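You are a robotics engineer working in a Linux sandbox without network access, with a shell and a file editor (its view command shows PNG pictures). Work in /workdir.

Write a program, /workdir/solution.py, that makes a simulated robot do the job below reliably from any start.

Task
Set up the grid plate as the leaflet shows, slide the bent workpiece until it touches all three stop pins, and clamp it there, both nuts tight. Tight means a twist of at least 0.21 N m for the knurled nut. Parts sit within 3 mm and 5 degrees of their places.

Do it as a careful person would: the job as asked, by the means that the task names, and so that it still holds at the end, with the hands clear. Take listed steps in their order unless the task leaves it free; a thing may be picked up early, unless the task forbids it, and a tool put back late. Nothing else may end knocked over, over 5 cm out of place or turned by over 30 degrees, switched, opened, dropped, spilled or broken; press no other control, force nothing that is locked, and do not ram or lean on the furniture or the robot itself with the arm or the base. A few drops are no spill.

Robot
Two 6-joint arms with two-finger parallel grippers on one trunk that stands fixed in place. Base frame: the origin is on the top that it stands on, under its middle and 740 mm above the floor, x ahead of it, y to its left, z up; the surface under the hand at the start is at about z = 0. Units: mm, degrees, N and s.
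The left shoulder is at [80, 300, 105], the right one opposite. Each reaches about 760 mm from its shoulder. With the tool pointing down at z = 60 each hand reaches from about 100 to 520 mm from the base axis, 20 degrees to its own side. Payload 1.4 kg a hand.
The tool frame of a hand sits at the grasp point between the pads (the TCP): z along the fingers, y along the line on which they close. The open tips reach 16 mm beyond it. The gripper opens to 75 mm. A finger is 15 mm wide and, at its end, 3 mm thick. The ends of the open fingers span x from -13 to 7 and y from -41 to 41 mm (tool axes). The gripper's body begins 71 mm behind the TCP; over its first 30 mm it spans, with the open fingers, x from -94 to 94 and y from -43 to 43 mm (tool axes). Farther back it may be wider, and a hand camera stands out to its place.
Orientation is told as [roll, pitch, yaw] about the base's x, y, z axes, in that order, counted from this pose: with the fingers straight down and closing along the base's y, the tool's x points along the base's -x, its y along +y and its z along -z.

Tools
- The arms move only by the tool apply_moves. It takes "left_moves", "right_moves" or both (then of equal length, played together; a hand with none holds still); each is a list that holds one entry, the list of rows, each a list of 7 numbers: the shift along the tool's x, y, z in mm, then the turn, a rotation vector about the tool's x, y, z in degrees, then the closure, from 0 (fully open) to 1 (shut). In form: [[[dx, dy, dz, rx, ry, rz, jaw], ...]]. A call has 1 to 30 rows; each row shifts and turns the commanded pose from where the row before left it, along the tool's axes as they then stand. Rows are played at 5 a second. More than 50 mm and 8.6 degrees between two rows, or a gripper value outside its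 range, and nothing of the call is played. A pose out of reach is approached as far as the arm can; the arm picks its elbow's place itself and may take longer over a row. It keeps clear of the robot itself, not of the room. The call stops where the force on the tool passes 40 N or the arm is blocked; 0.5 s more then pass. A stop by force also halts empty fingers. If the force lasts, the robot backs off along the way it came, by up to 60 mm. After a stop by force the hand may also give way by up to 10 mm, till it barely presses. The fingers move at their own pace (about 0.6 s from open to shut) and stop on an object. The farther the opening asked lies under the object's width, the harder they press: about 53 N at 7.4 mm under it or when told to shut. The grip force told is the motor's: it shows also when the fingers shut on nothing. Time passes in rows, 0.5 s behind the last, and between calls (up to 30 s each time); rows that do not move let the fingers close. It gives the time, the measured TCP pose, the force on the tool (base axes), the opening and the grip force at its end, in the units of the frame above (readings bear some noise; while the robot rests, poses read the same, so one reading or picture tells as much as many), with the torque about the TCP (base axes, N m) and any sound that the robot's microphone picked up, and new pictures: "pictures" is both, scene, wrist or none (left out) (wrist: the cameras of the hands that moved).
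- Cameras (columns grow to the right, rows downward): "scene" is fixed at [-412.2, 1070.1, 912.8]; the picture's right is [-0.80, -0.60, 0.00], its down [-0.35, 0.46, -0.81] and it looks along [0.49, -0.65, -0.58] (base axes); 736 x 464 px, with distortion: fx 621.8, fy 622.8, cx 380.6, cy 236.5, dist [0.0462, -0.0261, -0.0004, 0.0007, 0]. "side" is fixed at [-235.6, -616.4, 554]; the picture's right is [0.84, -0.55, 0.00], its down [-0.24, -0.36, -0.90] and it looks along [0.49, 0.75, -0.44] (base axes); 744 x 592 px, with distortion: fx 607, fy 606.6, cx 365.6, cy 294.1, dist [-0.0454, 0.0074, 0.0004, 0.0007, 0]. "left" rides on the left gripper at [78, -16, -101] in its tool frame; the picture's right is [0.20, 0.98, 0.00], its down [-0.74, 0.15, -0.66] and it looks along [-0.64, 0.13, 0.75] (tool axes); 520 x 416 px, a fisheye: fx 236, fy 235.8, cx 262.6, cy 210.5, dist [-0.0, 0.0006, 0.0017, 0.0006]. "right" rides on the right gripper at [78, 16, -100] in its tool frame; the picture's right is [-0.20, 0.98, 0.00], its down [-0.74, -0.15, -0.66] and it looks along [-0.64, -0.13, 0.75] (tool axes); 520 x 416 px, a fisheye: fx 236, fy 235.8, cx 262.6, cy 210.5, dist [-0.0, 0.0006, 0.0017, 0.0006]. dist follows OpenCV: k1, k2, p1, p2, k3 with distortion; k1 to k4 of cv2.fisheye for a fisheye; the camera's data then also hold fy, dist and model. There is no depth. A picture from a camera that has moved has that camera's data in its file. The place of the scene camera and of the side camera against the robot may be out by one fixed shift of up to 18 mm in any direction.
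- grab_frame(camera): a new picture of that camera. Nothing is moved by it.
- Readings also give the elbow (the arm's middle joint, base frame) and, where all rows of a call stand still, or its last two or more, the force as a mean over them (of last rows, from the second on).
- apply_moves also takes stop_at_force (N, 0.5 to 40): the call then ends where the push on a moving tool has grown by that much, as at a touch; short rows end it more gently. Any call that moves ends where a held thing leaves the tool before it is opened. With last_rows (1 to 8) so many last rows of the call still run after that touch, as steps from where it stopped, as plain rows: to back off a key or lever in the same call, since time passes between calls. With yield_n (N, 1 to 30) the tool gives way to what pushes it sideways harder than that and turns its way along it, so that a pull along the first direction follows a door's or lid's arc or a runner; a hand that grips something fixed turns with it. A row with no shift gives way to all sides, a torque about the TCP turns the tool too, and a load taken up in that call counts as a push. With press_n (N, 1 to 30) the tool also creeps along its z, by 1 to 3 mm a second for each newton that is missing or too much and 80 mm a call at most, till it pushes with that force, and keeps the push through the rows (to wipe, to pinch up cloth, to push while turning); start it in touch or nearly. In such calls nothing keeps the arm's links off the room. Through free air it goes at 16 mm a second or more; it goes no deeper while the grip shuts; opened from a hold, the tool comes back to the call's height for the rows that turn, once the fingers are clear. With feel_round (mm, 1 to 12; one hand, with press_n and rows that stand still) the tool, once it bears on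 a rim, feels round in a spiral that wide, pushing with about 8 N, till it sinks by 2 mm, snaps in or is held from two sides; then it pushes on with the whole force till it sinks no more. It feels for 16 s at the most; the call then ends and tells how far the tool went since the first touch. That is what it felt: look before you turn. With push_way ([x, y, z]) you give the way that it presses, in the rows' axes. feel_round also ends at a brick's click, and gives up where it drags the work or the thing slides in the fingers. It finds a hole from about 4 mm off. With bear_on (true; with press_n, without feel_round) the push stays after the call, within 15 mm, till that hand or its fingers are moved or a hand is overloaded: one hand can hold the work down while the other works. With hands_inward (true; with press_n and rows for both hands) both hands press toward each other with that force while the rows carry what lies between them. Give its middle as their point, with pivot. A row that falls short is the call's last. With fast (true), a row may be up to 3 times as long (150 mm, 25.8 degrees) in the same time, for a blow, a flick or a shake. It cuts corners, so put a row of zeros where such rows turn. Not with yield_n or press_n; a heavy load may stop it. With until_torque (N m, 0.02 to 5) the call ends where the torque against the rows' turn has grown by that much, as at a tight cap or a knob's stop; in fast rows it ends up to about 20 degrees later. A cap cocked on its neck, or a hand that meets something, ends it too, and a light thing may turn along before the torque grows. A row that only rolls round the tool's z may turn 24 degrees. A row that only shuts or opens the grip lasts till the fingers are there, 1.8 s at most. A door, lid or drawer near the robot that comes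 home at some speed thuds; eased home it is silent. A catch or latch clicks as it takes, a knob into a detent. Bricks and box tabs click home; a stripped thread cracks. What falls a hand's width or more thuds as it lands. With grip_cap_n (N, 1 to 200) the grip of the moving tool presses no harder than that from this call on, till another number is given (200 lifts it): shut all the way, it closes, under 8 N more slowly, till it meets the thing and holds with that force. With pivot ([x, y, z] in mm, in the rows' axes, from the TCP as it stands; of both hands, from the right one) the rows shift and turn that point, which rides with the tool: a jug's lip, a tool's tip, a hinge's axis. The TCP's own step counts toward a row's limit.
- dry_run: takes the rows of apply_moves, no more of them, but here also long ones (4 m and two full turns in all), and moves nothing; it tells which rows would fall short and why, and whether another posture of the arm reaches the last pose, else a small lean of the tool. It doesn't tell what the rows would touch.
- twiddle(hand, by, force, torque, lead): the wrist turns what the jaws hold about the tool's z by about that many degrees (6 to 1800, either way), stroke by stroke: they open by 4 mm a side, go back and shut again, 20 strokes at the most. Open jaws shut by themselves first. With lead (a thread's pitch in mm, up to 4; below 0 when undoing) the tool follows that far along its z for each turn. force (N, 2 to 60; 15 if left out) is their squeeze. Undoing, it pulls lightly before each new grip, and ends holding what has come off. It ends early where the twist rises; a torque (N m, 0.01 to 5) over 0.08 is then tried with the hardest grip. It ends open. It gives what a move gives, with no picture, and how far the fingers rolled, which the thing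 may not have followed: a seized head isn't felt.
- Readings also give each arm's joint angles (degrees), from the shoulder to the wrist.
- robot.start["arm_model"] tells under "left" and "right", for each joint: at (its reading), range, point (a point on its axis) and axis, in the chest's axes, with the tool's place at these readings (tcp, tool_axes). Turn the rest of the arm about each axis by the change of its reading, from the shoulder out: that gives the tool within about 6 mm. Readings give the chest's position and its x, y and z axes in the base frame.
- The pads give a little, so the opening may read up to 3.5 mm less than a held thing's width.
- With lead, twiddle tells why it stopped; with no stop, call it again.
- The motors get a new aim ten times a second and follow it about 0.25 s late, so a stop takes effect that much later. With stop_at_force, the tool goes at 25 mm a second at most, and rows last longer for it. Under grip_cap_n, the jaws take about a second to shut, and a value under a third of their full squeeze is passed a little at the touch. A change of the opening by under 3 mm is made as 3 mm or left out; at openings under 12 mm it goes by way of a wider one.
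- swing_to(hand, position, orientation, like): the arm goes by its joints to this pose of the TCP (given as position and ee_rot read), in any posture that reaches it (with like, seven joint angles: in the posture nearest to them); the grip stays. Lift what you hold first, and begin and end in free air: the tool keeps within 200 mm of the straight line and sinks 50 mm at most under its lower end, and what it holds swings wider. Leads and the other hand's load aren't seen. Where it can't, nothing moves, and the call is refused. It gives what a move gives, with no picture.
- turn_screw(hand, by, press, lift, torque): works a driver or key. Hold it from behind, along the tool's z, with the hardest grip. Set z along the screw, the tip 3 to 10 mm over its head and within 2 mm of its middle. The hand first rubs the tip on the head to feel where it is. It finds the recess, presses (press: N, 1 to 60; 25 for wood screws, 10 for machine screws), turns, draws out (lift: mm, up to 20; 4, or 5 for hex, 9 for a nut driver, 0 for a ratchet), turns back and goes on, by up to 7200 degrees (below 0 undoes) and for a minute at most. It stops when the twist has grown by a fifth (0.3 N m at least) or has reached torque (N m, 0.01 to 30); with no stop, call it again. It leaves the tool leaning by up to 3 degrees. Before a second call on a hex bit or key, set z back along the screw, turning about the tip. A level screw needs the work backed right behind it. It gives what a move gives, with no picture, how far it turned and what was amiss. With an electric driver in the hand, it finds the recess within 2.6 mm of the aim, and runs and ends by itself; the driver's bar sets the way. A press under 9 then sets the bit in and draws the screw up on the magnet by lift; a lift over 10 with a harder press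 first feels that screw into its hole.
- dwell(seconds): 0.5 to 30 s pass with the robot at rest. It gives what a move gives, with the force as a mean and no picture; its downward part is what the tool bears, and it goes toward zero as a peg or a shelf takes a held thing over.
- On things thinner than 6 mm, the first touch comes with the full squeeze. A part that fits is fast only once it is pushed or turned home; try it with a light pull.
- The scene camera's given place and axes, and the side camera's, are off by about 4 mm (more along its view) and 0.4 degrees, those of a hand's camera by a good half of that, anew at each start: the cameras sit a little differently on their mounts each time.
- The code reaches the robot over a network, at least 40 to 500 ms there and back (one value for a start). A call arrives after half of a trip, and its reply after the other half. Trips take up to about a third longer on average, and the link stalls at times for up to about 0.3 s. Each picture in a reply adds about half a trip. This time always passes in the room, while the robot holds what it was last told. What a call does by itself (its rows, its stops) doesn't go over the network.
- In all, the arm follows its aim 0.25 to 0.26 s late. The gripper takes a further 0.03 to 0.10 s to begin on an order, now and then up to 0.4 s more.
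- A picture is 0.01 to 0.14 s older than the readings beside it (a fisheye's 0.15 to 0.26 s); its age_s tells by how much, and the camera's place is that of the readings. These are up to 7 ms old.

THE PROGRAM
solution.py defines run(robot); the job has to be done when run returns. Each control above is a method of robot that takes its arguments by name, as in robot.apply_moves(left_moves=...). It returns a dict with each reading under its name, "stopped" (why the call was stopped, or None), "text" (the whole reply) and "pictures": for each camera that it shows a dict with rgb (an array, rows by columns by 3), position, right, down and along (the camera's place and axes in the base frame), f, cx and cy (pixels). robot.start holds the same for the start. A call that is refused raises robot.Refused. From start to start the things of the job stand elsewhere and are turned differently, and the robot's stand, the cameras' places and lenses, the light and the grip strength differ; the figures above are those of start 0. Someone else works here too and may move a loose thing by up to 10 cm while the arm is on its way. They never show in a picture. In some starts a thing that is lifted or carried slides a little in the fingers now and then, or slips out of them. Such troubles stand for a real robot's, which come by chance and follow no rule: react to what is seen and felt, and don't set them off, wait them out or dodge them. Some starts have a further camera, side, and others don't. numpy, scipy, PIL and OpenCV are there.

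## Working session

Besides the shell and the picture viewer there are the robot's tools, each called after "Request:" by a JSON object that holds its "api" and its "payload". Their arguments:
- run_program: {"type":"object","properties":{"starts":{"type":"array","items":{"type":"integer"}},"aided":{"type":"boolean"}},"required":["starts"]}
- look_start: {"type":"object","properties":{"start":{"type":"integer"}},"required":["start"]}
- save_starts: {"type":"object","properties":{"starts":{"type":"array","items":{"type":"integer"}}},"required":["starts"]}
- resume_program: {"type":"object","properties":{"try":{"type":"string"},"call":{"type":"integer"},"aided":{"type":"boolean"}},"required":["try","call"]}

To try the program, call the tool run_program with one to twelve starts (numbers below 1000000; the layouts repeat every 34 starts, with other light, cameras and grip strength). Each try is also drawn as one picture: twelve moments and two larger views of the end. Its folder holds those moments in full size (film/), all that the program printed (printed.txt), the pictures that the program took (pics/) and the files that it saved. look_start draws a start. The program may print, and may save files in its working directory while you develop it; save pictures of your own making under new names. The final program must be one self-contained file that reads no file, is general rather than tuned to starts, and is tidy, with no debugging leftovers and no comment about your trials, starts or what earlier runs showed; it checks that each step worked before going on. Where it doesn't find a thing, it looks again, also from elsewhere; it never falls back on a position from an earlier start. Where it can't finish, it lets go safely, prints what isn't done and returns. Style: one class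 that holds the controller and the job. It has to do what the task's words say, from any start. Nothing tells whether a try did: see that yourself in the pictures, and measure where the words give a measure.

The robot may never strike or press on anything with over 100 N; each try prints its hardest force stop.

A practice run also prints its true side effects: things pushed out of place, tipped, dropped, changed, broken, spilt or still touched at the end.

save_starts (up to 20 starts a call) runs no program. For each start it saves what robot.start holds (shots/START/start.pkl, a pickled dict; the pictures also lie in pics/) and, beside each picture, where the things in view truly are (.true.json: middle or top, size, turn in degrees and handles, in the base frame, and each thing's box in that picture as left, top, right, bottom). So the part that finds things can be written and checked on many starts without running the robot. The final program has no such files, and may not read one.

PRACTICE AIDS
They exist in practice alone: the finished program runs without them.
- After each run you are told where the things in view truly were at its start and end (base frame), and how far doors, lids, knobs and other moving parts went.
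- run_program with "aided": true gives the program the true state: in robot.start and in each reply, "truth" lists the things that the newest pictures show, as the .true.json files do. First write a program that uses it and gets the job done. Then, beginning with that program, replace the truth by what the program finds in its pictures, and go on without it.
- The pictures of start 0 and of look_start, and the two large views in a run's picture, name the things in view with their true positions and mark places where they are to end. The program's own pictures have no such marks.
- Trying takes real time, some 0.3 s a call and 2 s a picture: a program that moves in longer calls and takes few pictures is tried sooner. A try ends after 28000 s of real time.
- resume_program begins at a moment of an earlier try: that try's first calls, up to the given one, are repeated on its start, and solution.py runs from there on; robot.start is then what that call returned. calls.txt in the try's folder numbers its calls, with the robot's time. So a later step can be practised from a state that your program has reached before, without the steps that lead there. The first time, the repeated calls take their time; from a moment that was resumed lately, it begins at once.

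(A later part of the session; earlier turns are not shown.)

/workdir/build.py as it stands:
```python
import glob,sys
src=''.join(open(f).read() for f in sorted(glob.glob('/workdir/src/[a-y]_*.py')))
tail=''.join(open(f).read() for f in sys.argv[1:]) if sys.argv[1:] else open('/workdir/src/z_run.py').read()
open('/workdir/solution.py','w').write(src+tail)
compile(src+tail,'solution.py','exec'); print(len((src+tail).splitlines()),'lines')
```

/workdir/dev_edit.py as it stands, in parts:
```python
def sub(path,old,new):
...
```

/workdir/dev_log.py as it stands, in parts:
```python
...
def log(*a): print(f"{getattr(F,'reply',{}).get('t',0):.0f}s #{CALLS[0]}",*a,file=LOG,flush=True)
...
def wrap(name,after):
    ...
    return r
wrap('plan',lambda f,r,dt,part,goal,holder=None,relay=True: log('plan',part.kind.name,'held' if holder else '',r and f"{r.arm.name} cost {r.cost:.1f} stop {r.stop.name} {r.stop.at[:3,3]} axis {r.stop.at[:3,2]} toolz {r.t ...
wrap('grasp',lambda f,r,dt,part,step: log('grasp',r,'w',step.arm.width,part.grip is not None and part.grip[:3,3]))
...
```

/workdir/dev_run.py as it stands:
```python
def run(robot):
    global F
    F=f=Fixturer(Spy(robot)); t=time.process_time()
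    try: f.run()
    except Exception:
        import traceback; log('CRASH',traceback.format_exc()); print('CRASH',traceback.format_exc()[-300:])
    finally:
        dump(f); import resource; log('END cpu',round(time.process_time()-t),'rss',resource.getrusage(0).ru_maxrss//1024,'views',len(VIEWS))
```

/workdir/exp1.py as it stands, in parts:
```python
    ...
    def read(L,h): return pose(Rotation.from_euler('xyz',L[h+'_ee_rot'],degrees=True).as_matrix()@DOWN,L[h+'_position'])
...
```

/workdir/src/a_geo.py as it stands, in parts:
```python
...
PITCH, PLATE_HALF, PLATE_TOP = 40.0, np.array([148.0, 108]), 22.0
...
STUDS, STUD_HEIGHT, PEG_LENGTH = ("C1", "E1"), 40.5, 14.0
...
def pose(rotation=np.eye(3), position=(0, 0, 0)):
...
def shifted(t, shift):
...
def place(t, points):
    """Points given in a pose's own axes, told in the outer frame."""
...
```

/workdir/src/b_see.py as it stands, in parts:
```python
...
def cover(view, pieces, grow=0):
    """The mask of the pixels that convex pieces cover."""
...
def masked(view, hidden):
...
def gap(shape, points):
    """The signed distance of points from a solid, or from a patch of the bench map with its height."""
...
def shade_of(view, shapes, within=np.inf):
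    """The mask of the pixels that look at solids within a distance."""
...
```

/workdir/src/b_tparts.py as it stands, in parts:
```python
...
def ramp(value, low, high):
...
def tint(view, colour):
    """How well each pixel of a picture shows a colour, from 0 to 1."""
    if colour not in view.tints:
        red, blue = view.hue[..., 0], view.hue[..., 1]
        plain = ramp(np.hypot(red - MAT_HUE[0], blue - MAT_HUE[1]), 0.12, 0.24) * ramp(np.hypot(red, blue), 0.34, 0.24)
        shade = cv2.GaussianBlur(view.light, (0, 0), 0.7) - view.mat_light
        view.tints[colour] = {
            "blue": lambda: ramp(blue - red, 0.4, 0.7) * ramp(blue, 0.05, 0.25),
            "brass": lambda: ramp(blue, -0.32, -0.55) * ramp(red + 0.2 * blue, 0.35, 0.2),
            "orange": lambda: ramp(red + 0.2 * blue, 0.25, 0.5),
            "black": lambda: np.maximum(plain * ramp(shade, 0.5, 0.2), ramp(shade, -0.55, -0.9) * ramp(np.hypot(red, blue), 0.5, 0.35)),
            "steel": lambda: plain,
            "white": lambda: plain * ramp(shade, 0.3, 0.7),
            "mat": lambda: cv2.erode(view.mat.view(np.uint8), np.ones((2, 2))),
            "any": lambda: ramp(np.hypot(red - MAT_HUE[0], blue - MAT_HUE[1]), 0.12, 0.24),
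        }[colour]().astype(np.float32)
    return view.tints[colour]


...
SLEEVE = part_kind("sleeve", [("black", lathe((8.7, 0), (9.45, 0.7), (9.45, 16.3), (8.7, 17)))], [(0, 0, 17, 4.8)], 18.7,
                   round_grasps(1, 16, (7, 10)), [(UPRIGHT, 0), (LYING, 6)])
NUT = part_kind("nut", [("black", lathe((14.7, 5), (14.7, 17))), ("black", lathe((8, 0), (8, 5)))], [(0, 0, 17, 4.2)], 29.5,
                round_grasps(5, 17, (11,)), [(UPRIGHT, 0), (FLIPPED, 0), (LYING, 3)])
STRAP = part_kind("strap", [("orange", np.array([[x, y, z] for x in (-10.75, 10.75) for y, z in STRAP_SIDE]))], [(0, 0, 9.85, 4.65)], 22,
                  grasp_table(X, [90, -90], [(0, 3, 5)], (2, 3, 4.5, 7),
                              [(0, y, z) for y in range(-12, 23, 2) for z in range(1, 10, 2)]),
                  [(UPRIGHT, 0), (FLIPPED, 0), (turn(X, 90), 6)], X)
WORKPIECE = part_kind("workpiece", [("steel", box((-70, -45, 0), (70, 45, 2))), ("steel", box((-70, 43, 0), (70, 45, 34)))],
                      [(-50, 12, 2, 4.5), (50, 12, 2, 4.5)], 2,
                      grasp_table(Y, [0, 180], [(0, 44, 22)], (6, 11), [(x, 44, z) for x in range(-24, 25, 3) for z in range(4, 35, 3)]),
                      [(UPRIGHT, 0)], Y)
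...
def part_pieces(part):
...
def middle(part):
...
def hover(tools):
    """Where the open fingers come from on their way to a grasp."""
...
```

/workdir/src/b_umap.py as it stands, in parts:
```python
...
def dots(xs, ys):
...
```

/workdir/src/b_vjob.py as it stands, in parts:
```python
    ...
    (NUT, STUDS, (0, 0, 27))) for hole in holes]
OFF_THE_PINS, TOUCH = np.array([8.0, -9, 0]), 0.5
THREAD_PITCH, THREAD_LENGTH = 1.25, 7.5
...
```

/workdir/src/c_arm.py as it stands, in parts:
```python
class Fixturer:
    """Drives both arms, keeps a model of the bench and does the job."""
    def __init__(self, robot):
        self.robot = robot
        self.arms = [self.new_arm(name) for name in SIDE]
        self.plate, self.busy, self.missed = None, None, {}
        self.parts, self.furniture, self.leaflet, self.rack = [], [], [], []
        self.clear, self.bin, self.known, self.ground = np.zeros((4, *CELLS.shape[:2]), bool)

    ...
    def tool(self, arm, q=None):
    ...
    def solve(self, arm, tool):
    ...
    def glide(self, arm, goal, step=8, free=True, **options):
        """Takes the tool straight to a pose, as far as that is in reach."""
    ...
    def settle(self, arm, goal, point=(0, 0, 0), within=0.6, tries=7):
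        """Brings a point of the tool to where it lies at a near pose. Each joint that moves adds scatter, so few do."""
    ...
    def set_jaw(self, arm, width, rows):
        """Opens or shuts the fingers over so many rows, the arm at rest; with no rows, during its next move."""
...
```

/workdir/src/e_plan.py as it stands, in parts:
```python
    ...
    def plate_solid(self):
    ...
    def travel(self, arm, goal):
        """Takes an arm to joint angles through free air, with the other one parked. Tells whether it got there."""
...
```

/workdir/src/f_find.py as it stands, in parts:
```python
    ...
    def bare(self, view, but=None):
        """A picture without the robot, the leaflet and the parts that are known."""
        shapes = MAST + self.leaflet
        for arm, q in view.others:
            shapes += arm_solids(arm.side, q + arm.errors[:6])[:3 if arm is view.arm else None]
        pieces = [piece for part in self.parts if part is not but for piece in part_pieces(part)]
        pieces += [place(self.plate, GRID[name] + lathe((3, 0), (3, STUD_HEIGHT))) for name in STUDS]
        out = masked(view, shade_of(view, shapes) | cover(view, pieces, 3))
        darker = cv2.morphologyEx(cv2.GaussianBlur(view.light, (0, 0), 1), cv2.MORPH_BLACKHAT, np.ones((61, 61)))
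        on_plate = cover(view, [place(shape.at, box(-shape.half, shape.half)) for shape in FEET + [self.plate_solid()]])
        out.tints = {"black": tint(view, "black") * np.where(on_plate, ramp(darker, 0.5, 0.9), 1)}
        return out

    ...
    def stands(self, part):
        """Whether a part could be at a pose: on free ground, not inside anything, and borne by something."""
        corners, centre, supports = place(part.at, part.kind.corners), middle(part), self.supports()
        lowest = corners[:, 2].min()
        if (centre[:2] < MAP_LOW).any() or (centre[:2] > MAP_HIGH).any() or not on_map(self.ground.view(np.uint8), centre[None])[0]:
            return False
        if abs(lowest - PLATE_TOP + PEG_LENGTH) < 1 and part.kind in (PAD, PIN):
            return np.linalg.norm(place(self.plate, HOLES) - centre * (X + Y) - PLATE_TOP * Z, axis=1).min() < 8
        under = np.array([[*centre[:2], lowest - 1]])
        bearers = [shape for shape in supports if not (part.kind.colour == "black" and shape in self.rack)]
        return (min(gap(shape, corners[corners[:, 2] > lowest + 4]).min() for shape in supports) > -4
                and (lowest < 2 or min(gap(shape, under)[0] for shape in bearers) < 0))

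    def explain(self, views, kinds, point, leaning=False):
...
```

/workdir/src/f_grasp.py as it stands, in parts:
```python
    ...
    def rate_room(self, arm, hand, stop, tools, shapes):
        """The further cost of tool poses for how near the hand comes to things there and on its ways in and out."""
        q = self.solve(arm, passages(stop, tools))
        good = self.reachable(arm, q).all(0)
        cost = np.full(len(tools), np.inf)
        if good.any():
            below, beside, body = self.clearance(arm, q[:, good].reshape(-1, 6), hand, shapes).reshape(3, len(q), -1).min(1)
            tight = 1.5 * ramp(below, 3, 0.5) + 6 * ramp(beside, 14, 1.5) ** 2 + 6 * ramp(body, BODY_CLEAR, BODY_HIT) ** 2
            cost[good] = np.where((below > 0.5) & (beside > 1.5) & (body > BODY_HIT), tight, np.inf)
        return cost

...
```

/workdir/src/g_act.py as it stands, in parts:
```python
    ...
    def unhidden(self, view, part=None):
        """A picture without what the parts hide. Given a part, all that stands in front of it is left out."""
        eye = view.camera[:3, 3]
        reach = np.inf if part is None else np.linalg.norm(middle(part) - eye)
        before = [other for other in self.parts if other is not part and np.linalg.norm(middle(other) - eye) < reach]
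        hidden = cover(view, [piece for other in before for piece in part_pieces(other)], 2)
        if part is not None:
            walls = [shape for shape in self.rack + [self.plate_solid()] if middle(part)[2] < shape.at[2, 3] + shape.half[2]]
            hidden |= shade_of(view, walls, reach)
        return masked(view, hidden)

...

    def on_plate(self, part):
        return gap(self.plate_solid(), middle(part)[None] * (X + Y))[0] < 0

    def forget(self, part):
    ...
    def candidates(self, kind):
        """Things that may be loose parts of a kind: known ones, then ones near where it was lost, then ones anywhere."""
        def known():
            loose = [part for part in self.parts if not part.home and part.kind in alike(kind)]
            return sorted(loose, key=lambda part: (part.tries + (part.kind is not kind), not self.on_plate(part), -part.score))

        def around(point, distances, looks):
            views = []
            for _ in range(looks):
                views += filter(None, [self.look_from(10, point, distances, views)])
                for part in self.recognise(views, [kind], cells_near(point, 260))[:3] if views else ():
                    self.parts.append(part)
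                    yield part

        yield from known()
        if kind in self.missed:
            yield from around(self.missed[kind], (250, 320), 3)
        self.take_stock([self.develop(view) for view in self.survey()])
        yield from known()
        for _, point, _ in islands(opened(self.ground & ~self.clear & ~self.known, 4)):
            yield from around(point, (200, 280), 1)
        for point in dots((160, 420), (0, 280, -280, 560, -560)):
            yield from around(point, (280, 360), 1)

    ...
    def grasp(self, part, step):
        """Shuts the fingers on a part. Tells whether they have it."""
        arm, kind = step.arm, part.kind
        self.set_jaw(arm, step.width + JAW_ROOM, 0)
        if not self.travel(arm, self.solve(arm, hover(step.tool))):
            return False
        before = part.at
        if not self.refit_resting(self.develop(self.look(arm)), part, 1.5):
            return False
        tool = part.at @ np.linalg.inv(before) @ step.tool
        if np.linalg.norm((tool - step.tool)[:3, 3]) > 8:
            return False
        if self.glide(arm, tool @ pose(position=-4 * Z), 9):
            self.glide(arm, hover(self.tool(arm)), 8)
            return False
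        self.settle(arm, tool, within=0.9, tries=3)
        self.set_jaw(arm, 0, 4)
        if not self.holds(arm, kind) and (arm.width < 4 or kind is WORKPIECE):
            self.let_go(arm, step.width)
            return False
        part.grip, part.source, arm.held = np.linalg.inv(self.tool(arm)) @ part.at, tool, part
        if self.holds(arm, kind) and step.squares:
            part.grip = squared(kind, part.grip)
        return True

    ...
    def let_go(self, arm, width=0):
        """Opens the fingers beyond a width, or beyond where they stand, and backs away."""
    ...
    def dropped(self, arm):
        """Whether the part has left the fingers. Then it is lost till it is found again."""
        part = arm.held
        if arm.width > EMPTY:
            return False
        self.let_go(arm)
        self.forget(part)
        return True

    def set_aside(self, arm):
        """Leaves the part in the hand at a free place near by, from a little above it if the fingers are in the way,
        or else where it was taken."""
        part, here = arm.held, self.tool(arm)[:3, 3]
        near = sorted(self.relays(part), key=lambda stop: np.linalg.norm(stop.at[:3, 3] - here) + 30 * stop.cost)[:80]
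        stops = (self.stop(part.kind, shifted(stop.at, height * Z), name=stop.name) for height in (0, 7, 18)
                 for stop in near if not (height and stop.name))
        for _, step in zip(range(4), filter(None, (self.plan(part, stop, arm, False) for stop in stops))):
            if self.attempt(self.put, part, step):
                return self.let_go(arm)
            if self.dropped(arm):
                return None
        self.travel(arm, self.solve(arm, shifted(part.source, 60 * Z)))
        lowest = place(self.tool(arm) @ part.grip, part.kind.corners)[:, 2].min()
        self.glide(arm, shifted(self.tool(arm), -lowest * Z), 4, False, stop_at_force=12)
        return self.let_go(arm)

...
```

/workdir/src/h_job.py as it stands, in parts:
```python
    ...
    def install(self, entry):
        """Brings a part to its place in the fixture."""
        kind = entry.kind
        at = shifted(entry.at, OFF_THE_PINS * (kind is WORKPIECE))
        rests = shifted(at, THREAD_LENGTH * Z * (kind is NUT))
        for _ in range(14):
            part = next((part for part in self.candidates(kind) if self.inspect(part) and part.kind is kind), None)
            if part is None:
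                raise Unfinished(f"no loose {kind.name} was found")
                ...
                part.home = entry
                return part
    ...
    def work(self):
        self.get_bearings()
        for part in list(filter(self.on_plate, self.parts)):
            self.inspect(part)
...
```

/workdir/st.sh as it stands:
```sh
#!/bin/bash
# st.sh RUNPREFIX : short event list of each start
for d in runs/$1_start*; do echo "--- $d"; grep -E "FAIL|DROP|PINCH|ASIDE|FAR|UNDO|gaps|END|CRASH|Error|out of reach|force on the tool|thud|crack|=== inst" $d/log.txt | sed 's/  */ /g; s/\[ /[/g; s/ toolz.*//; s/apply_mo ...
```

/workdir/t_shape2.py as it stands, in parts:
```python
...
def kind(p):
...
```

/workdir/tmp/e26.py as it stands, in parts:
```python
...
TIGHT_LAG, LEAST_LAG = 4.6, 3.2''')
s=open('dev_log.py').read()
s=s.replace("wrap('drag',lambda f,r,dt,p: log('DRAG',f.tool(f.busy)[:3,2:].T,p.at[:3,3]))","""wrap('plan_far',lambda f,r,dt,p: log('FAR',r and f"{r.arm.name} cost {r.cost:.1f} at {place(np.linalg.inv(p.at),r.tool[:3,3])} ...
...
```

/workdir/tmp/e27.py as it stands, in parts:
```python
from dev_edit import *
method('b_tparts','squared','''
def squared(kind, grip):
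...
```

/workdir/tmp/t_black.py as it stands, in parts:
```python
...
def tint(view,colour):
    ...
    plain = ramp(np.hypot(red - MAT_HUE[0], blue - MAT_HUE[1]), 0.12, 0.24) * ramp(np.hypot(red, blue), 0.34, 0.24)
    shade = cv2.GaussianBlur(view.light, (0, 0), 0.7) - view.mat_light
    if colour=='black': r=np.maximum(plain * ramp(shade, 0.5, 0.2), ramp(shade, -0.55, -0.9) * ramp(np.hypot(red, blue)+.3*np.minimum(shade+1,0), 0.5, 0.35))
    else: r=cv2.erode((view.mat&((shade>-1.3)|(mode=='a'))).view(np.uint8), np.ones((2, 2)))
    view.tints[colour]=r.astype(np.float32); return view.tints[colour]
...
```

```bash
cd /workdir && cat > tmp/e28.py <<'E'
from dev_edit import *
sub('b_tparts','''        shade = cv2.GaussianBlur(view.light, (0, 0), 0.7) - view.mat_light
''','''        shade = cv2.GaussianBlur(view.light, (0, 0), 0.7) - view.mat_light
        dark = ramp(shade, -0.55, -0.9) * ramp(np.hypot(red, blue) + 0.3 * np.minimum(shade + 1, 0), 0.5, 0.35)
''')
sub('b_tparts','ramp(shade, -0.55, -0.9) * ramp(np.hypot(red, blue), 0.5, 0.35)),','dark),')
sub('b_tparts','cv2.erode(view.mat.view(np.uint8), np.ones((2, 2)))','cv2.erode((view.mat & (shade > -1.3)).view(np.uint8), np.ones((2, 2)))')
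sub('g_act','''    def on_plate(self, part):
        return gap(self.plate_solid(), middle(part)[None] * (X + Y))[0] < 0
''','''    def on_plate(self, at):
        return gap(self.plate_solid(), at[None, :3, 3] * (X + Y))[0] < 0
''')
sub('g_act','not self.on_plate(part), -part.score','not self.on_plate(part.at), -part.score')
sub('h_job','for part in list(filter(self.on_plate, self.parts)):','for part in [part for part in self.parts if self.on_plate(part.at)]:')
sub('f_grasp','''        cost = np.full(len(tools), np.inf)
        if good.any():
''','''        cost = np.full(len(tools), np.inf)
        if good.any():
            shapes = shapes + ([] if self.on_plate(stop.at) else [self.plate_solid()])
''')
sub('g_act','''        if self.glide(arm, tool @ pose(position=-4 * Z), 9):
            self.glide(arm, hover(self.tool(arm)), 8)
            return False
        self.settle(arm, tool, within=0.9, tries=3)
''','''        if not self.glide(arm, tool @ pose(position=-4 * Z), 9):
            self.settle(arm, tool, within=0.9, tries=3)
        if np.linalg.norm((self.tool(arm) - tool)[:3, 3]) > 6.5:
            self.glide(arm, hover(self.tool(arm)), 8)
            return False
''')
sub('g_act','''+ 30 * stop.cost)[:80]
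        stops = (self.stop(part.kind, shifted(stop.at, height * Z), name=stop.name) for height in (0, 7, 18)
                 for stop in near if not (height and stop.name))''','''+ 30 * stop.cost)
        stops = (self.stop(part.kind, shifted(stop.at, height * Z), name=stop.name) for height in (0, 5, 16)
                 for stop in near if height < PEG_LENGTH or not stop.name)''')
sub('g_act','stop_at_force=12','stop_at_force=25')
sub('g_act','dots((160, 420), (0, 280, -280, 560, -560))','dots((160, 420, 660), (0, 280, -280, 560, -560))')
s=open('dev_log.py').read()
s=s.replace("wrap('plan',lambda f,r,dt,part,goal,holder=None,relay=True: log(","wrap('plan',lambda f,r,dt,part,goal,holder=None,relay=True: (r or relay or not holder) and log(")
open('dev_log.py','w').write(s)
E
PYTHONPATH=. python tmp/e28.py; grep -n "on_plate" src/*.py; cat t_all2.py
```

```text
src/f_find.py:13:        on_plate = cover(view, [place(shape.at, box(-shape.half, shape.half)) for shape in FEET + [self.plate_solid()]])
src/f_find.py:14:        out.tints = {"black": tint(view, "black") * np.where(on_plate, ramp(darker, 0.5, 0.9), 1)}
src/f_grasp.py:71:            shapes = shapes + ([] if self.on_plate(stop.at) else [self.plate_solid()])
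src/g_act.py:111:    def on_plate(self, at):
src/g_act.py:137:            return sorted(loose, key=lambda part: (part.tries + (part.kind is not kind), not self.on_plate(part.at), -part.score))
src/h_job.py:201:        for part in [part for part in self.parts if self.on_plate(part.at)]:
from dev_off import *
exec(open('exp9_data.py').read()+open('exp9.py').read())
f=Fixturer(Record(start=pickle.load(open('runs/020_start1/start.pkl','rb'))))
for a in f.arms: a.errors=a.errors*0
Fixturer.permitted=lambda s,a,q: np.ones(len(q),bool)
for s in map(int,sys.argv[1:]): trial(f,s,sys.stdout)
```

```bash
cd /workdir && cat exp9.py | head -50; timeout 200 python t_all2.py 2 7 2>&1 | tail -12 | cut -c1-400
```

```text
import time
np.set_printoptions(suppress=True,linewidth=200,precision=0)
def stage(f,s):
    (px,py),things=DATA[s]; f.plate=pose(turn(Z,-45 if s in(2,11) else -90),[px,py,22]); f.parts=[]
    f.rack=[solid(f.plate@pose(position=(-297,0,-22)),RACK_HALF)]; f.furniture=list(f.rack); K={k.name:k for k in KINDS}
    for a in f.arms: a.barred=[]; a.failures=[]
    for n,c,yaw,tilt,size in things:
        if n=='leaflet': f.furniture.append(solid(pose(turn(Z,yaw+(90 if s not in (2,11) else 90)),[*c[:2],0])@pose(position=(-83,0,0))@pose(turn(Y,LEAFLET_LEAN))@pose(position=(56,0,160)),(60,216,165)))
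        elif n not in K: f.furniture.append(solid(pose(turn(Z,yaw),c),np.array(size)/2))
        else:
            k=K[n]; R=turn(Z,yaw)@turn(Y,tilt); f.parts.append(new_part(k,pose(R,c-R@((k.corners.min(0)+k.corners.max(0))/2)),1))
def trial(f,s,out):
    stage(f,s); line=[]
    for e in FIXTURE:
        at=shifted(e.at,OFF_THE_PINS*(e.kind is WORKPIECE)); goal=f.stop(e.kind,f.plate@at,name=e.hole)
        c=[p for p in f.parts if p.kind is e.kind and not p.home]
        if not c: line.append('no '+e.kind.name); continue
        p=c[0]; t=time.process_time(); nb=sum(len(a.barred) for a in f.arms); st=f.plan(p,goal); dt=time.process_time()-t; nb=sum(len(a.barred) for a in f.arms)-nb
        if st is None:
            t=time.process_time(); n0=sum(len(a.barred) for a in f.arms); st=f.plan_pinch(p)
            line.append(f'NONE {e.kind.name}{middle(p)} b{nb} {dt:.0f}s pinch '+(f"{st.arm.name} c{st.cost:.0f} w{st.width}" if st else 'NONE')+f" b{sum(len(a.barred) for a in f.arms)-n0} {time.process_time()-t:.0f}s")
        else:
            b=f.clearance(st.arm,f.solve(st.arm,passages(st.stop,st.tool)),e.kind.hand,[])[2].min()
            if st.cost>22 or nb>30: line.append(f'{e.kind.name}{middle(p)[:2]} c{st.cost:.0f} g{b:.0f} b{nb} {dt:.0f}s')
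        p.at=f.plate@e.at; p.home=e
    for nut in [p for p in f.parts if p.kind is NUT]:
        n=[len(f.free_turn(a,nut,False)) for a in f.arms]
        if max(n)<=14: line.append(f'turn {n} {[len(f.free_turn(a,nut,True)) for a in f.arms]}')
    print(s,'; '.join(line).replace('.','').replace('  ',' '),file=out,flush=True)
def run(robot):
    f=Fixturer(robot)
    for a in f.arms: a.errors=a.errors*0
    raised=[(a,mirrored(a.side,SURVEY[0])) for a in f.arms]; n=max(len(f.sweep(a,[q])) for a,q in raised)
    f.play([(a,f.sweep(a,[q],n)) for a,q in raised]); [f.park(a) for a in f.arms]
    out=open('log.txt','w')
    for s in (LAY[0::2] if robot.start['left_position'][0]==393.8 else LAY[1::2]): trial(f,s,out)
2 NONE workpiece[ 736 -181  1] b0 0s pinch NONE b0 0s; NONE strap[ 670 -333  5] b0 0s pinch right c5 w24 b0 0s
7 
```

```bash
cd /workdir && (timeout 500 python t_all2.py $(seq 0 16) > tmp/a1.txt 2>&1 &) ; timeout 500 python t_all2.py $(seq 17 33) > tmp/a2.txt 2>&1; sleep 8; cat tmp/a1.txt tmp/a2.txt | awk 'NF>1' | cut -c1-250; python build.py dev_log.py dev_run.py; python lint.py | grep -v "unused local"
```

```text
0 turn [0, 0] [30, 0]
1 pad[333 452] c25 g155 b0 2s; turn [9, 0] [30, 0]; turn [11, 0] [30, 0]
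2 NONE workpiece[ 736 -181  1] b0 0s pinch NONE b0 0s; NONE strap[ 670 -333  5] b0 1s pinch right c5 w24 b0 0s
3 pad[331 783] c22 g247 b0 3s; turn [9, 0] [30, 0]; turn [11, 0] [30, 0]
5 turn [9, 0] [30, 0]; turn [11, 0] [30, 0]
6 turn [9, 0] [30, 0]
9 pad[134 297] c24 g-16 b0 2s
11 NONE sleeve[ 735 -387  9] b0 0s pinch right c6 w24 b0 0s; NONE strap[ 664 -272  5] b0 0s pinch right c6 w59 b0 0s; NONE strap[ 621 -344  5] b0 0s pinch right c4 w24 b0 0s
23 turn [9, 0] [30, 0]; turn [11, 0] [30, 0]
24 turn [0, 10] [0, 30]
25 turn [0, 10] [0, 30]
28 pad[479 266] c27 g167 b0 5s
30 turn [9, 0] [30, 0]; turn [11, 0] [30, 0]
32 turn [9, 0] [30, 0]; turn [11, 0] [30, 0]
33 turn [9, 0] [30, 0]; turn [11, 0] [30, 0]
2205 lines
2128 lines; longest 147
```

Request:
{"api": "run_program", "payload": {"starts": [79,113,43,62,59,57]}}

```text
start 79: the program ran to its end; ended at 1405 s after 668 calls; force stops 0; side effects: none; picture: runs/039_start79/film.png
truly, at the start (base frame, mm): rest pad middle [41.0, 69.0, 15.0], turned -120.0 degrees; rest pad middle [508.0, -69.0, 15.0], turned -67.0 degrees; rest pad middle [378.0, 40.0, 15.0], turned 33.0 degrees; stop pin middle [158.0, 221.0, 28.0], turned 112.0 degrees; stop pin middle [346.0, 73.0, 28.0], turned 171.0 degrees; stop pin middle [183.0, -118.0, 28.0], turned 138.0 degrees; bent steel workpiece middle [349.0, -401.0, 17.0], turned -69.0 degrees; spacer sleeve middle [604.0, -226.0, 9.0], turned -160.0 degrees; clamp strap middle [664.0, -272.0, 5.0], turned 17.0 degrees; spacer sleeve middle [735.0, -387.0, 9.0], turned 124.0 degrees; clamp strap middle [621.0, -344.0, 5.0], turned 105.0 degrees; knurled nut middle [596.0, -472.0, 9.0], turned 61.0 degrees; knurled nut middle [251.0, -280.0,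 9.0], turned -162.0 degrees; rubber mallet middle [325.0, 424.0, 29.0], turned -37.0 degrees; leaflet middle [593.0, 81.0, 133.0], turned -55.0 degrees
truly, at the end (base frame, mm): rest pad middle [346.0, -177.0, 23.0], turned 150.0 degrees; rest pad middle [346.0, -120.0, 23.0], turned 8.0 degrees; rest pad middle [403.0, -177.0, 23.0], turned -13.0 degrees; stop pin middle [375.0, -91.0, 36.0], turned 65.0 degrees; stop pin middle [431.0, -148.0, 36.0], turned 141.0 degrees; stop pin middle [318.0, -92.0, 36.0], turned 175.0 degrees; bent steel workpiece middle [364.0, -155.0, 54.0], turned -45.0 degrees; spacer sleeve middle [290.0, -176.0, 31.0], turned -100.0 degrees; clamp strap middle [301.0, -165.0, 44.0], turned -45.0 degrees; spacer sleeve middle [347.0, -233.0, 31.0], turned -74.0 degrees; clamp strap middle [358.0, -221.0, 44.0], turned -45.0 degrees; knurled nut middle [346.0, -233.0, 58.0], turned 46.0 degrees; knurled nut middle [290.0, -177.0, 58.0], turned -145.0 degrees; rubber mallet middle [325.0, 424.0, 29.0], turned -37.0 degrees
The workpiece is clamped against its three pins and both nuts are tight.

start 113: the program ran to its end; ended at 1332 s after 622 calls; force stops 0; side effects: none; picture: runs/039_start113/film.png
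truly, at the start (base frame, mm): rest pad middle [41.0, 69.0, 15.0], turned -120.0 degrees; rest pad middle [508.0, -69.0, 15.0], turned -67.0 degrees; rest pad middle [378.0, 40.0, 15.0], turned 33.0 degrees; stop pin middle [158.0, 221.0, 28.0], turned 112.0 degrees; stop pin middle [346.0, 73.0, 28.0], turned 171.0 degrees; stop pin middle [183.0, -118.0, 28.0], turned 138.0 degrees; bent steel workpiece middle [349.0, -401.0, 17.0], turned -69.0 degrees; spacer sleeve middle [604.0, -226.0, 9.0], turned -160.0 degrees; clamp strap middle [664.0, -272.0, 5.0], turned 17.0 degrees; spacer sleeve middle [735.0, -387.0, 9.0], turned 124.0 degrees; clamp strap middle [621.0, -344.0, 5.0], turned 105.0 degrees; knurled nut middle [596.0, -472.0, 9.0], turned 61.0 degrees; knurled nut middle [251.0, -280.0, 9.0], turned -162.0 degrees; rubber mallet middle [325.0, 424.0, 29.0], turned -37.0 degrees; leaflet middle [593.0, 81.0, 133.0], turned -55.0 degrees
truly, at the end (base frame, mm): rest pad middle [346.0, -177.0, 23.0], turned 164.0 degrees; rest pad middle [346.0, -120.0, 23.0], turned -67.0 degrees; rest pad middle [403.0, -177.0, 23.0], turned -13.0 degrees; stop pin middle [432.0, -148.0, 36.0], turned 65.0 degrees; stop pin middle [375.0, -91.0, 36.0], turned 141.0 degrees; stop pin middle [318.0, -92.0, 36.0], turned 108.0 degrees; bent steel workpiece middle [364.0, -155.0, 54.0], turned -45.0 degrees; spacer sleeve middle [291.0, -177.0, 31.0], turned -115.0 degrees; clamp strap middle [301.0, -166.0, 44.0], turned -45.0 degrees; spacer sleeve middle [347.0, -233.0, 31.0], turned 131.0 degrees; clamp strap middle [358.0, -223.0, 44.0], turned -45.0 degrees; knurled nut middle [346.0, -233.0, 58.0], turned 49.0 degrees; knurled nut middle [290.0, -177.0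, 58.0], turned -143.0 degrees; rubber mallet middle [325.0, 424.0, 29.0], turned -37.0 degrees
The workpiece is clamped against its three pins and both nuts are tight.

start 43: the program ran to its end; ended at 1469 s after 632 calls; force stops 0; side effects: none; picture: runs/039_start43/film.png
truly, at the start (base frame, mm): rest pad middle [277.0, 362.0, 15.0], turned 53.0 degrees; rest pad middle [134.0, 297.0, 15.0], turned -146.0 degrees; rest pad middle [432.0, 219.0, 15.0], turned -7.0 degrees; stop pin middle [474.0, 308.0, 28.0], turned -95.0 degrees; stop pin middle [232.0, 420.0, 28.0], turned 150.0 degrees; stop pin middle [475.0, 515.0, 28.0], turned 111.0 degrees; bent steel workpiece middle [139.0, -86.0, 17.0], turned 82.0 degrees; spacer sleeve middle [386.0, -233.0, 9.0], turned 148.0 degrees; clamp strap middle [260.0, -41.0, 5.0], turned 101.0 degrees; spacer sleeve middle [494.0, -211.0, 9.0], turned -174.0 degrees; clamp strap middle [296.0, -105.0, 5.0], turned 169.0 degrees; knurled nut middle [414.0, -90.0, 9.0], turned -78.0 degrees; knurled nut middle [255.0, -177.0, 9.0], turned 8.0 degrees; parts bin middle [640.0, -320.0, 63.0], turned -87.0 degrees; leaflet middle [606.0, 43.0, 133.0], turned -90.0 degrees; rubber mallet middle [680.0, 620.0, 29.0], turned -82.0 degrees
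truly, at the end (base frame, mm): rest pad middle [310.0, 220.0, 23.0], turned 128.0 degrees; rest pad middle [270.0, 180.0, 23.0], turned 152.0 degrees; rest pad middle [310.0, 140.0, 23.0], turned -38.0 degrees; stop pin middle [310.0, 261.0, 36.0], turned -152.0 degrees; stop pin middle [351.0, 220.0, 36.0], turned 105.0 degrees; stop pin middle [351.0, 140.0, 36.0], turned 51.0 degrees; bent steel workpiece middle [298.0, 183.0, 54.0], turned -90.0 degrees; spacer sleeve middle [230.0, 140.0, 31.0], turned -46.0 degrees; clamp strap middle [246.0, 220.0, 44.0], turned -91.0 degrees; spacer sleeve middle [230.0, 221.0, 31.0], turned -114.0 degrees; clamp strap middle [246.0, 140.0, 44.0], turned -90.0 degrees; knurled nut middle [230.0, 220.0, 58.0], turned -1.0 degrees; knurled nut middle [230.0, 140.0, 58.0], turned 85.0 degrees
The workpiece is clamped against its three pins and both nuts are tight.

start 62: the program ran to its end; ended at 1395 s after 582 calls; force stops 0; side effects: none; picture: runs/039_start62/film.png
truly, at the start (base frame, mm): rest pad middle [260.0, 365.0, 15.0], turned 59.0 degrees; rest pad middle [234.0, 587.0, 15.0], turned 123.0 degrees; rest pad middle [479.0, 266.0, 15.0], turned 38.0 degrees; stop pin middle [327.0, 588.0, 28.0], turned 23.0 degrees; stop pin middle [148.0, 436.0, 28.0], turned 93.0 degrees; stop pin middle [435.0, 367.0, 28.0], turned 103.0 degrees; bent steel workpiece middle [448.0, -121.0, 17.0], turned 60.0 degrees; spacer sleeve middle [170.0, 344.0, 9.0], turned -120.0 degrees; clamp strap middle [320.0, -209.0, 5.0], turned 57.0 degrees; spacer sleeve middle [338.0, -275.0, 9.0], turned 173.0 degrees; clamp strap middle [277.0, -124.0, 5.0], turned 158.0 degrees; knurled nut middle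 [79.0, -72.0, 9.0], turned -96.0 degrees; knurled nut middle [146.0, 231.0, 9.0], turned -54.0 degrees; leaflet middle [630.0, 218.0, 133.0], turned -98.0 degrees; parts bin middle [640.0, -320.0, 63.0], turned -87.0 degrees; rubber mallet middle [680.0, 620.0, 29.0], turned -82.0 degrees
truly, at the end (base frame, mm): rest pad middle [310.0, 140.0, 23.0], turned 119.0 degrees; rest pad middle [310.0, 220.0, 23.0], turned 48.0 degrees; stop pin middle [351.0, 140.0, 36.0], turned -54.0 degrees; stop pin middle [350.0, 220.0, 36.0], turned -42.0 degrees; stop pin middle [310.0, 261.0, 36.0], turned 31.0 degrees; bent steel workpiece middle [297.0, 183.0, 54.0], turned -90.0 degrees; spacer sleeve middle [230.0, 221.0, 31.0], turned 150.0 degrees; clamp strap middle [247.0, 220.0, 44.0], turned -90.0 degrees; spacer sleeve middle [230.0, 140.0, 31.0], turned -157.0 degrees; clamp strap middle [246.0, 140.0, 44.0], turned -90.0 degrees; knurled nut middle [230.0, 140.0, 58.0], turned -15.0 degrees; knurled nut middle [230.0, 220.0, 58.0], turned -81.0 degrees
The workpiece is clamped against its three pins and both nuts are tight.

start 59: the program ran to its end; ended at 1188 s after 494 calls; force stops 0; side effects: none; picture: runs/039_start59/film.png
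truly, at the start (base frame, mm): rest pad middle [137.0, -1.0, 15.0], turned -142.0 degrees; rest pad middle [133.0, 89.0, 15.0], turned 98.0 degrees; rest pad middle [458.0, -63.0, 15.0], turned 85.0 degrees; stop pin middle [306.0, -45.0, 16.0], turned 8.0 degrees; stop pin middle [347.0, 196.0, 28.0], turned -162.0 degrees; stop pin middle [503.0, -151.0, 28.0], turned -141.0 degrees; bent steel workpiece middle [413.0, -487.0, 17.0], turned 54.0 degrees; spacer sleeve middle [172.0, -663.0, 9.0], turned 111.0 degrees; clamp strap middle [372.0, -643.0, 5.0], turned -139.0 degrees; spacer sleeve middle [487.0, -324.0, 9.0], turned -83.0 degrees; clamp strap middle [303.0, -657.0, 5.0], turned 24.0 degrees; knurled nut middle [249.0, -412.0, 9.0], turned 30.0 degrees; knurled nut middle [173.0, -516.0, 9.0], turned 71.0 degrees; leaflet middle [643.0, -277.0, 133.0], turned -92.0 degrees; rubber mallet middle [680.0, 220.0, 29.0], turned -82.0 degrees
truly, at the end (base frame, mm): rest pad middle [310.0, -180.0, 23.0], turned 173.0 degrees; rest pad middle [270.0, -220.0, 23.0], turned -44.0 degrees; rest pad middle [310.0, -260.0, 23.0], turned 69.0 degrees; stop pin middle [350.0, -260.0, 36.0], turned -154.0 degrees; stop pin middle [310.0, -140.0, 36.0], turned 153.0 degrees; stop pin middle [350.0, -180.0, 36.0], turned -141.0 degrees; bent steel workpiece middle [297.0, -218.0, 54.0], turned -90.0 degrees; spacer sleeve middle [229.0, -260.0, 31.0], turned -178.0 degrees; clamp strap middle [246.0, -260.0, 44.0], turned -91.0 degrees; spacer sleeve middle [230.0, -179.0, 31.0], turned -119.0 degrees; clamp strap middle [246.0, -180.0, 44.0], turned -91.0 degrees; knurled nut middle [230.0, -180.0, 58.0], turned 94.0 degrees; knurled nut middle [230.0,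 -260.0, 58.0], turned 102.0 degrees
The workpiece is clamped against its three pins and both nuts are tight.

start 57: the program ran to its end; ended at 1214 s after 594 calls; force stops 0; side effects: none; picture: runs/039_start57/film.png
truly, at the start (base frame, mm): rest pad middle [108.0, 499.0, 15.0], turned -79.0 degrees; rest pad middle [154.0, 378.0, 15.0], turned 80.0 degrees; rest pad middle [491.0, 320.0, 15.0], turned 15.0 degrees; stop pin middle [467.0, 480.0, 28.0], turned -19.0 degrees; stop pin middle [172.0, 301.0, 8.0], turned 76.0 degrees; stop pin middle [183.0, 479.0, 28.0], turned -53.0 degrees; bent steel workpiece middle [325.0, -39.0, 17.0], turned 13.0 degrees; spacer sleeve middle [333.0, 51.0, 9.0], turned 94.0 degrees; clamp strap middle [127.0, 214.0, 5.0], turned 16.0 degrees; spacer sleeve middle [215.0, -202.0, 9.0], turned 7.0 degrees; clamp strap middle [400.0, 83.0, 5.0], turned -150.0 degrees; knurled nut middle [372.0, -207.0, 9.0], turned 82.0 degrees; knurled nut middle [98.0, 140.0, 9.0], turned -20.0 degrees; leaflet middle [636.0, 277.0, 133.0], turned -94.0 degrees; parts bin middle [640.0, -220.0, 63.0], turned -87.0 degrees
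truly, at the end (base frame, mm): rest pad middle [310.0, 240.0, 23.0], turned -169.0 degrees; rest pad middle [310.0, 320.0, 23.0], turned 15.0 degrees; stop pin middle [350.0, 320.0, 36.0], turned -50.0 degrees; stop pin middle [310.0, 361.0, 36.0], turned -116.0 degrees; stop pin middle [351.0, 240.0, 36.0], turned -128.0 degrees; bent steel workpiece middle [298.0, 283.0, 54.0], turned -90.0 degrees; spacer sleeve middle [230.0, 320.0, 31.0], turned 144.0 degrees; clamp strap middle [247.0, 320.0, 44.0], turned -90.0 degrees; spacer sleeve middle [230.0, 240.0, 31.0], turned 112.0 degrees; clamp strap middle [246.0, 240.0, 44.0], turned -90.0 degrees; knurled nut middle [230.0, 240.0, 58.0], turned 161.0 degrees; knurled nut middle [230.0, 320.0, 58.0], turned -37.0 degrees
The workpiece is clamped against its three pins and both nuts are tight.
```

```bash
cd /workdir; N=20 ./st.sh 039; cp solution.py tmp/solution_039_dev.py; mkdir -p tmp/src_039 && cp src/*.py tmp/src_039/
```

```text
--- runs/039_start113
[185s pad C3] [241s pad E3] [306s pad D2] [338s pin B3] [379s pin C4] [425s pin E4] [456s workpiece D3] 
490s #225 gaps 51 [-0.53, -0.64, -0.37] [524s sleeve C1] 
534s #247 PINCH sleeve right cost 7.6 w 19 
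557s #262 ASIDE [494.6 -392.1 57.5] [589s sleeve E1] 
604s #287 PINCH strap right cost 5.9 w 59 
630s #303 ASIDE [500.3 -401.4 61.1] [701s strap C1] 
711s #346 PINCH strap right cost 4.4 w 24 
732s #360 ASIDE [506. -340.9 57.5] [805s strap E1] [834s nut C1] 
856s #435 GO FAILED right [-7.6 -22. 54.9 -62.8 -4.2 -6. ] [-14.8 28.3 -10.7 -47. -0.4 0.2] 
857s #437 PUT FAILED None grip [7.7 -0. 20.9] 
863s #439 DROPPED [505.7 -420.5 162.2] [934s nut E1] 
939s #485 gaps 104 [-0.34, -0.82, -0.63] 
1323s #620 gaps 111 [-0.44, -0.93, -0.61] 
1332s #622 END cpu 126 rss 490 views 112 
--- runs/039_start43
[211s pad C3] [249s pad E3] [372s pad D2] [415s pin B3] [450s pin C4] [485s pin E4] [538s workpiece D3] 
575s #251 gaps 53 [-0.58, -0.75, -0.94] [630s sleeve C1] [705s sleeve E1] [794s strap C1] [892s strap E1] [972s nut C1] [1047s nut E1] 
1051s #490 gaps 89 [-0.86, -0.52, -0.68] 
1464s #631 gaps 96 [-0.55, -0.54, -0.64] 
1468s #632 END cpu 117 rss 506 views 97 
--- runs/039_start57
[191s pad C3] [222s pad E3] [270s pad D2] 
274s #167 PINCH pin left cost 15.4 w 34 
325s #181 ASIDE [86.5 519.4 67.8] [369s pin B3] [401s pin C4] [436s pin E4] [479s workpiece D3] 
514s #285 gaps 56 [-0.63, -0.41, -0.65] [550s sleeve C1] [599s sleeve E1] [674s strap C1] [712s strap E1] [741s nut C1] [818s nut E1] 
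822s #451 gaps 89 [-0.63, -0.36, -0.58] 
1210s #593 gaps 96 [-0.53, -0.46, -0.66] 
1214s #594 END cpu 123 rss 539 views 97 
--- runs/039_start59
[201s pad C3] [233s pad E3] [280s pad D2] [314s pin B3] [357s pin C4] [417s pin E4] [457s workpiece D3] 
490s #216 gaps 52 [-0.38, -1.06, -0.52] 
512s #228 PUT FAILED C1 grip [2. -0.1 29.4] [530s sleeve C1] [572s sleeve E1] [658s strap C1] [692s strap E1] [727s nut C1] [764s nut E1] 
768s #361 gaps 82 [0.11, 0.01, -0.4] 
1178s #492 gaps 89 [-0.06, 0.03, -0.33] 
1188s #494 END cpu 109 rss 517 views 90 
--- runs/039_start62
[209s pad C3] [247s pad E3] [377s pad D2] [421s pin B3] [464s pin C4] [501s pin E4] [592s workpiece D3] 
623s #270 gaps 59 [-0.94, -0.4, -0.86] [666s sleeve C1] [724s sleeve E1] 
772s #336 right hand out of reach, approached as far as the arm can: row 15 (row 15: the arm would meet the ro 
777s #336 GO FAILED right [57.8 -48.7 73.9 -79.2 -3.7 -27.6] [61.2 -41.7 65.9 -72.9 -4. -13.4] 
777s #337 right hand out of reach, approached as far as the arm can: row 1 (row 1: the arm would meet the robo 
778s #337 GO FAILED right [64.6 -40.5 66.8 -74.6 -10.8 -23.3] [61.2 -41.7 66. -72.9 -3.9 -13.3] 
778s #338 right hand out of reach, approached as far as the arm can: row 1 (row 1: the arm would meet the robo 
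780s #338 GO FAILED right [59.6 -40. 66.1 -70.1 -10.3 -45.7] [61.1 -41.9 66.2 -73. -4.1 -13.8] 
780s #339 right hand out of reach, approached as far as the arm can: row 2 (row 2: the arm would meet the robo 
781s #339 GO FAILED right [41.1 -47.5 77.1 -82.7 15.3 -33.8] [61.1 -41.8 66.1 -72.9 -4.1 -13.8] [828s strap C1] [876s strap E1] [916s nut C1] [966s nut E1] 
969s #448 gaps 90 [-0.85, -0.15, -0.78] 
1390s #581 gaps 97 [-0.56, 0.06, -0.45] 
1395s #582 END cpu 121 rss 493 views 98 
--- runs/039_start79
[196s pad C3] [247s pad E3] [307s pad D2] 
328s #135 PUT FAILED B3 grip [-4.9 -0.8 62.4] [342s pin B3] [397s pin C4] [439s pin E4] [468s workpiece D3] 
498s #229 gaps 54 [-0.67, -0.67, -0.29] [530s sleeve C1] 
542s #252 INSPECT FAILED sleeve 0.38 [282.3 332.1 9.4] t90 y135 
550s #255 PINCH sleeve right cost 7.5 w 19 
566s #263 PUT FAILED None grip [18.3 1.5 21.8] 
577s #271 ASIDE [302. -350.2 70. ] 
595s #280 GO FAILED right [18.8 21. -1.5 -11.5 -3.3 26.3] [6.2 17.2 1. -17.1 -2.2 15.8] 
596s #282 PUT FAILED E1 grip [-1.1 0. 19.6] 
599s #284 right hand out of reach, approached as far as the arm can: row 5 (row 5: joint 4 at its end (1 is at 
601s #284 glide out of reach [-0.1 -0.1 -11.3] F [-4.4 -0.8 -2.4] w 13.0 
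601s #284 DROPPED [360.3 -283.8 165.3] [700s sleeve E1] 
715s #347 PINCH strap right cost 5.9 w 59 
736s #361 ASIDE [496. -396.4 59.9] [803s strap C1] 
813s #403 PINCH strap right cost 4.3 w 24 
827s #411 PUT FAILED None grip [-8.3 -0. 25.4] 
836s #418 ASIDE [513.1 -335.2 60. ] 
860s #431 GO FAILED right [-10.1 3.3 31.3 -32.2 7.2 100. ] [-7.9 42.8 -34.4 -18.5 -2.7 -11.5] 
862s #433 PUT FAILED None grip [-1.9 0. 21.1] 
866s #435 DROPPED [506.6 -359.7 148.5] [935s strap E1] [964s nut C1] [1021s nut E1] 
```

```bash
cd /workdir && grep -n "def cover" -A14 src/b_see.py | cut -d- -f2-; grep -n "def masked" -A6 src/*.py | cut -d- -f3-; grep -n "def part_pieces" -A12 src/*.py | cut -d- -f3-; grep -n "def shade_of" -A14 src/*.py | cut -d- -f3-
```

```text
62:def cover(view, pieces, grow=0):
    """The mask of the pixels that convex pieces cover."""
    mask = np.zeros(view.rgb.shape[:2], np.uint8)
    for corners in pieces:
        ring = corners[cv2.convexHull(project(view, corners).astype(np.float32), returnPoints=False)[:, 0]]
        edge = np.linspace(ring, np.roll(ring, -1, 0), 6, endpoint=False, axis=1).reshape(-1, 3)
        cv2.fillPoly(mask, [np.round(project(view, edge)).astype(np.int32)], 1)
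    return cv2.dilate(mask, np.ones((2 * grow + 1,) * 2, np.uint8)) > 0


def masked(view, hidden):
    return Record(**{**vars(view), "free": view.free & ~hidden})


def peak_offset(before, peak, after):
src/b_see.py:72:def masked(view, hidden):
    return Record(**{**vars(view), "free": view.free & ~hidden})


def peak_offset(before, peak, after):
    return np.clip(0.5 * (before - after) / np.minimum(before - 2 * peak + after, -1e-9), -1, 1)

src/b_tparts.py:152:def part_pieces(part):
    return [place(part.at, corners) for _, corners in part.kind.pieces]


def middle(part):
    return place(part.at, part.kind.middle)


def part_solids(part):
    return [solid(part.at @ shape.at, shape.half, shape.radius) for shape in part.kind.solids]


def load_balls(part):
src/b_see.py:194:def shade_of(view, shapes, within=np.inf):
    """The mask of the pixels that look at solids within a distance."""
    height, width = view.rgb.shape[:2]
    ways = rays(view, np.stack(np.meshgrid(np.arange(2, width, 4), np.arange(2, height, 4)), -1))
    hit = np.zeros(ways.shape[:2], bool)
    for shape in shapes:
        eye, half = (view.camera[:3, 3] - shape.at[:3, 3]) @ shape.at[:3, :3], shape.half + shape.radius * (X + Y)
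        ends = np.array([-half - eye, half - eye])[:, None, None] / (ways @ shape.at[:3, :3] + 1e-9)
        enter, leave = ends.min(0).max(-1), ends.max(0).min(-1)
        hit |= (enter > 0) & (enter < np.minimum(leave, within))
    return cv2.resize(hit.view(np.uint8), (width, height), interpolation=cv2.INTER_NEAREST) > 0


def hand_balls(width, narrowest):
    """Balls (x, y, z, radius) in the tool's frame that stand for the hand in collision checks, between two openings."""
```

```bash
cd /workdir && cat > tmp/e29.py <<'E'
from dev_edit import *
sub('f_find','''        """A picture without the robot, the leaflet and the parts that are known."""''','''        """A picture without the robot, the leaflet and the parts that are known, but with what lies on the workpiece."""''')
sub('f_find','''        out = masked(view, shade_of(view, shapes) | cover(view, pieces, 3))
''','''        deck = cover(view, [part_pieces(part)[0] for part in self.parts if part.home and part.kind is WORKPIECE])
        above = [piece for piece in pieces if piece[:, 2].max() > DECK_TOP + 3]
        out = masked(view, shade_of(view, shapes) | cover(view, pieces, 3) & ~deck | cover(view, above, 3))
''')
sub('f_find','''        """Whether a part could be at a pose: on free ground, not inside anything, and borne by something."""''','''        """Whether a part could be at a pose: on free ground, not in or under anything, and borne by something."""''')
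sub('f_find','''        return (min(gap(shape, corners[corners[:, 2] > lowest + 4]).min() for shape in supports) > -4
                and (lowest''','''        return (min(gap(shape, corners[corners[:, 2] > lowest + 4]).min() for shape in supports) > -4
                and min(gap(shape, np.linspace(centre, centre + 16 * Z, 17)).min() for shape in supports) > 0
                and (lowest''')
sub('g_act','''        before = [other for other in self.parts if other is not part and np.linalg.norm(middle(other) - eye) < reach]
        hidden = cover(view, [piece for other in before for piece in part_pieces(other)], 2)
''','''        floor = 0 if part is None else place(part.at, part.kind.corners)[:, 2].min()
        before = [other for other in self.parts if other is not part and np.linalg.norm(middle(other) - eye) < reach]
        hidden = cover(view, [piece for other in before for piece in part_pieces(other) if piece[:, 2].max() > floor + 4], 2)
''')
sub('g_act','''        yield from known()
        if kind in self.missed:
''','''        if self.fallen:
            self.fallen = False
            yield from around(self.missed[kind], (250, 320), 2)
        yield from known()
        if kind in self.missed:
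''')
sub('g_act','''        """Things that may be loose parts of a kind: known ones, then ones near where it was lost, then ones anywhere."""''','''        """Things that may be loose parts of a kind: one just fallen, known ones, ones near where it was lost, ones anywhere."""''')
sub('g_act','''        self.let_go(arm)
        self.forget(part)
        return True
''','''        self.let_go(arm)
        self.forget(part)
        self.fallen = True
        return True
''')
sub('c_arm','self.plate, self.busy, self.missed = None, None, {}','self.plate, self.busy, self.missed, self.fallen = None, None, {}, False')
sub('h_job','for _ in range(14):','for _ in range(20):')
sub('b_vjob','OFF_THE_PINS, TOUCH = np.array([8.0, -9, 0]), 0.5','OFF_THE_PINS, TOUCH, DECK_TOP = np.array([8.0, -9, 0]), 0.5, PLATE_TOP + 17')
E
PYTHONPATH=. python tmp/e29.py; cat > dev_drop.py <<'E'
_put=Fixturer.put; DONE=set()
def put(f,part,step):
    if part.kind in (SLEEVE,STRAP,NUT) and part.kind.name not in DONE and step.stop.name:
        DONE.add(part.kind.name); arm=step.arm; rng=np.random.default_rng(int(abs(f.robot.start['left_position'][0])*10)+len(DONE))
        at=step.tool@part.grip; want=place(f.plate,np.array([rng.uniform(-45,45),rng.uniform(-25,-5),17+28+12*(part.kind is NUT)]))
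        if part.kind is NUT: want=place(f.plate,np.array([rng.uniform(-8,8),rng.uniform(-25,-10),50]))
        if part.kind is STRAP: want=place(f.plate,np.array([rng.uniform(-45,45),rng.uniform(-40,-30),50]))
        if f.travel(arm,f.solve(arm,shifted(step.tool,want-at[:3,3]))):
            f.set_jaw(arm,arm.width+14,1); f.glide(arm,shifted(f.tool(arm),50*Z),10); f.set_jaw(arm,0,3); log('TEST DROP',part.kind.name,want); return False
    return _put(f,part,step)
Fixturer.put=put
E
python build.py dev_log.py dev_drop.py dev_run.py; python lint.py | grep -v "unused local"
```

```text
2224 lines
2136 lines; longest 147
```

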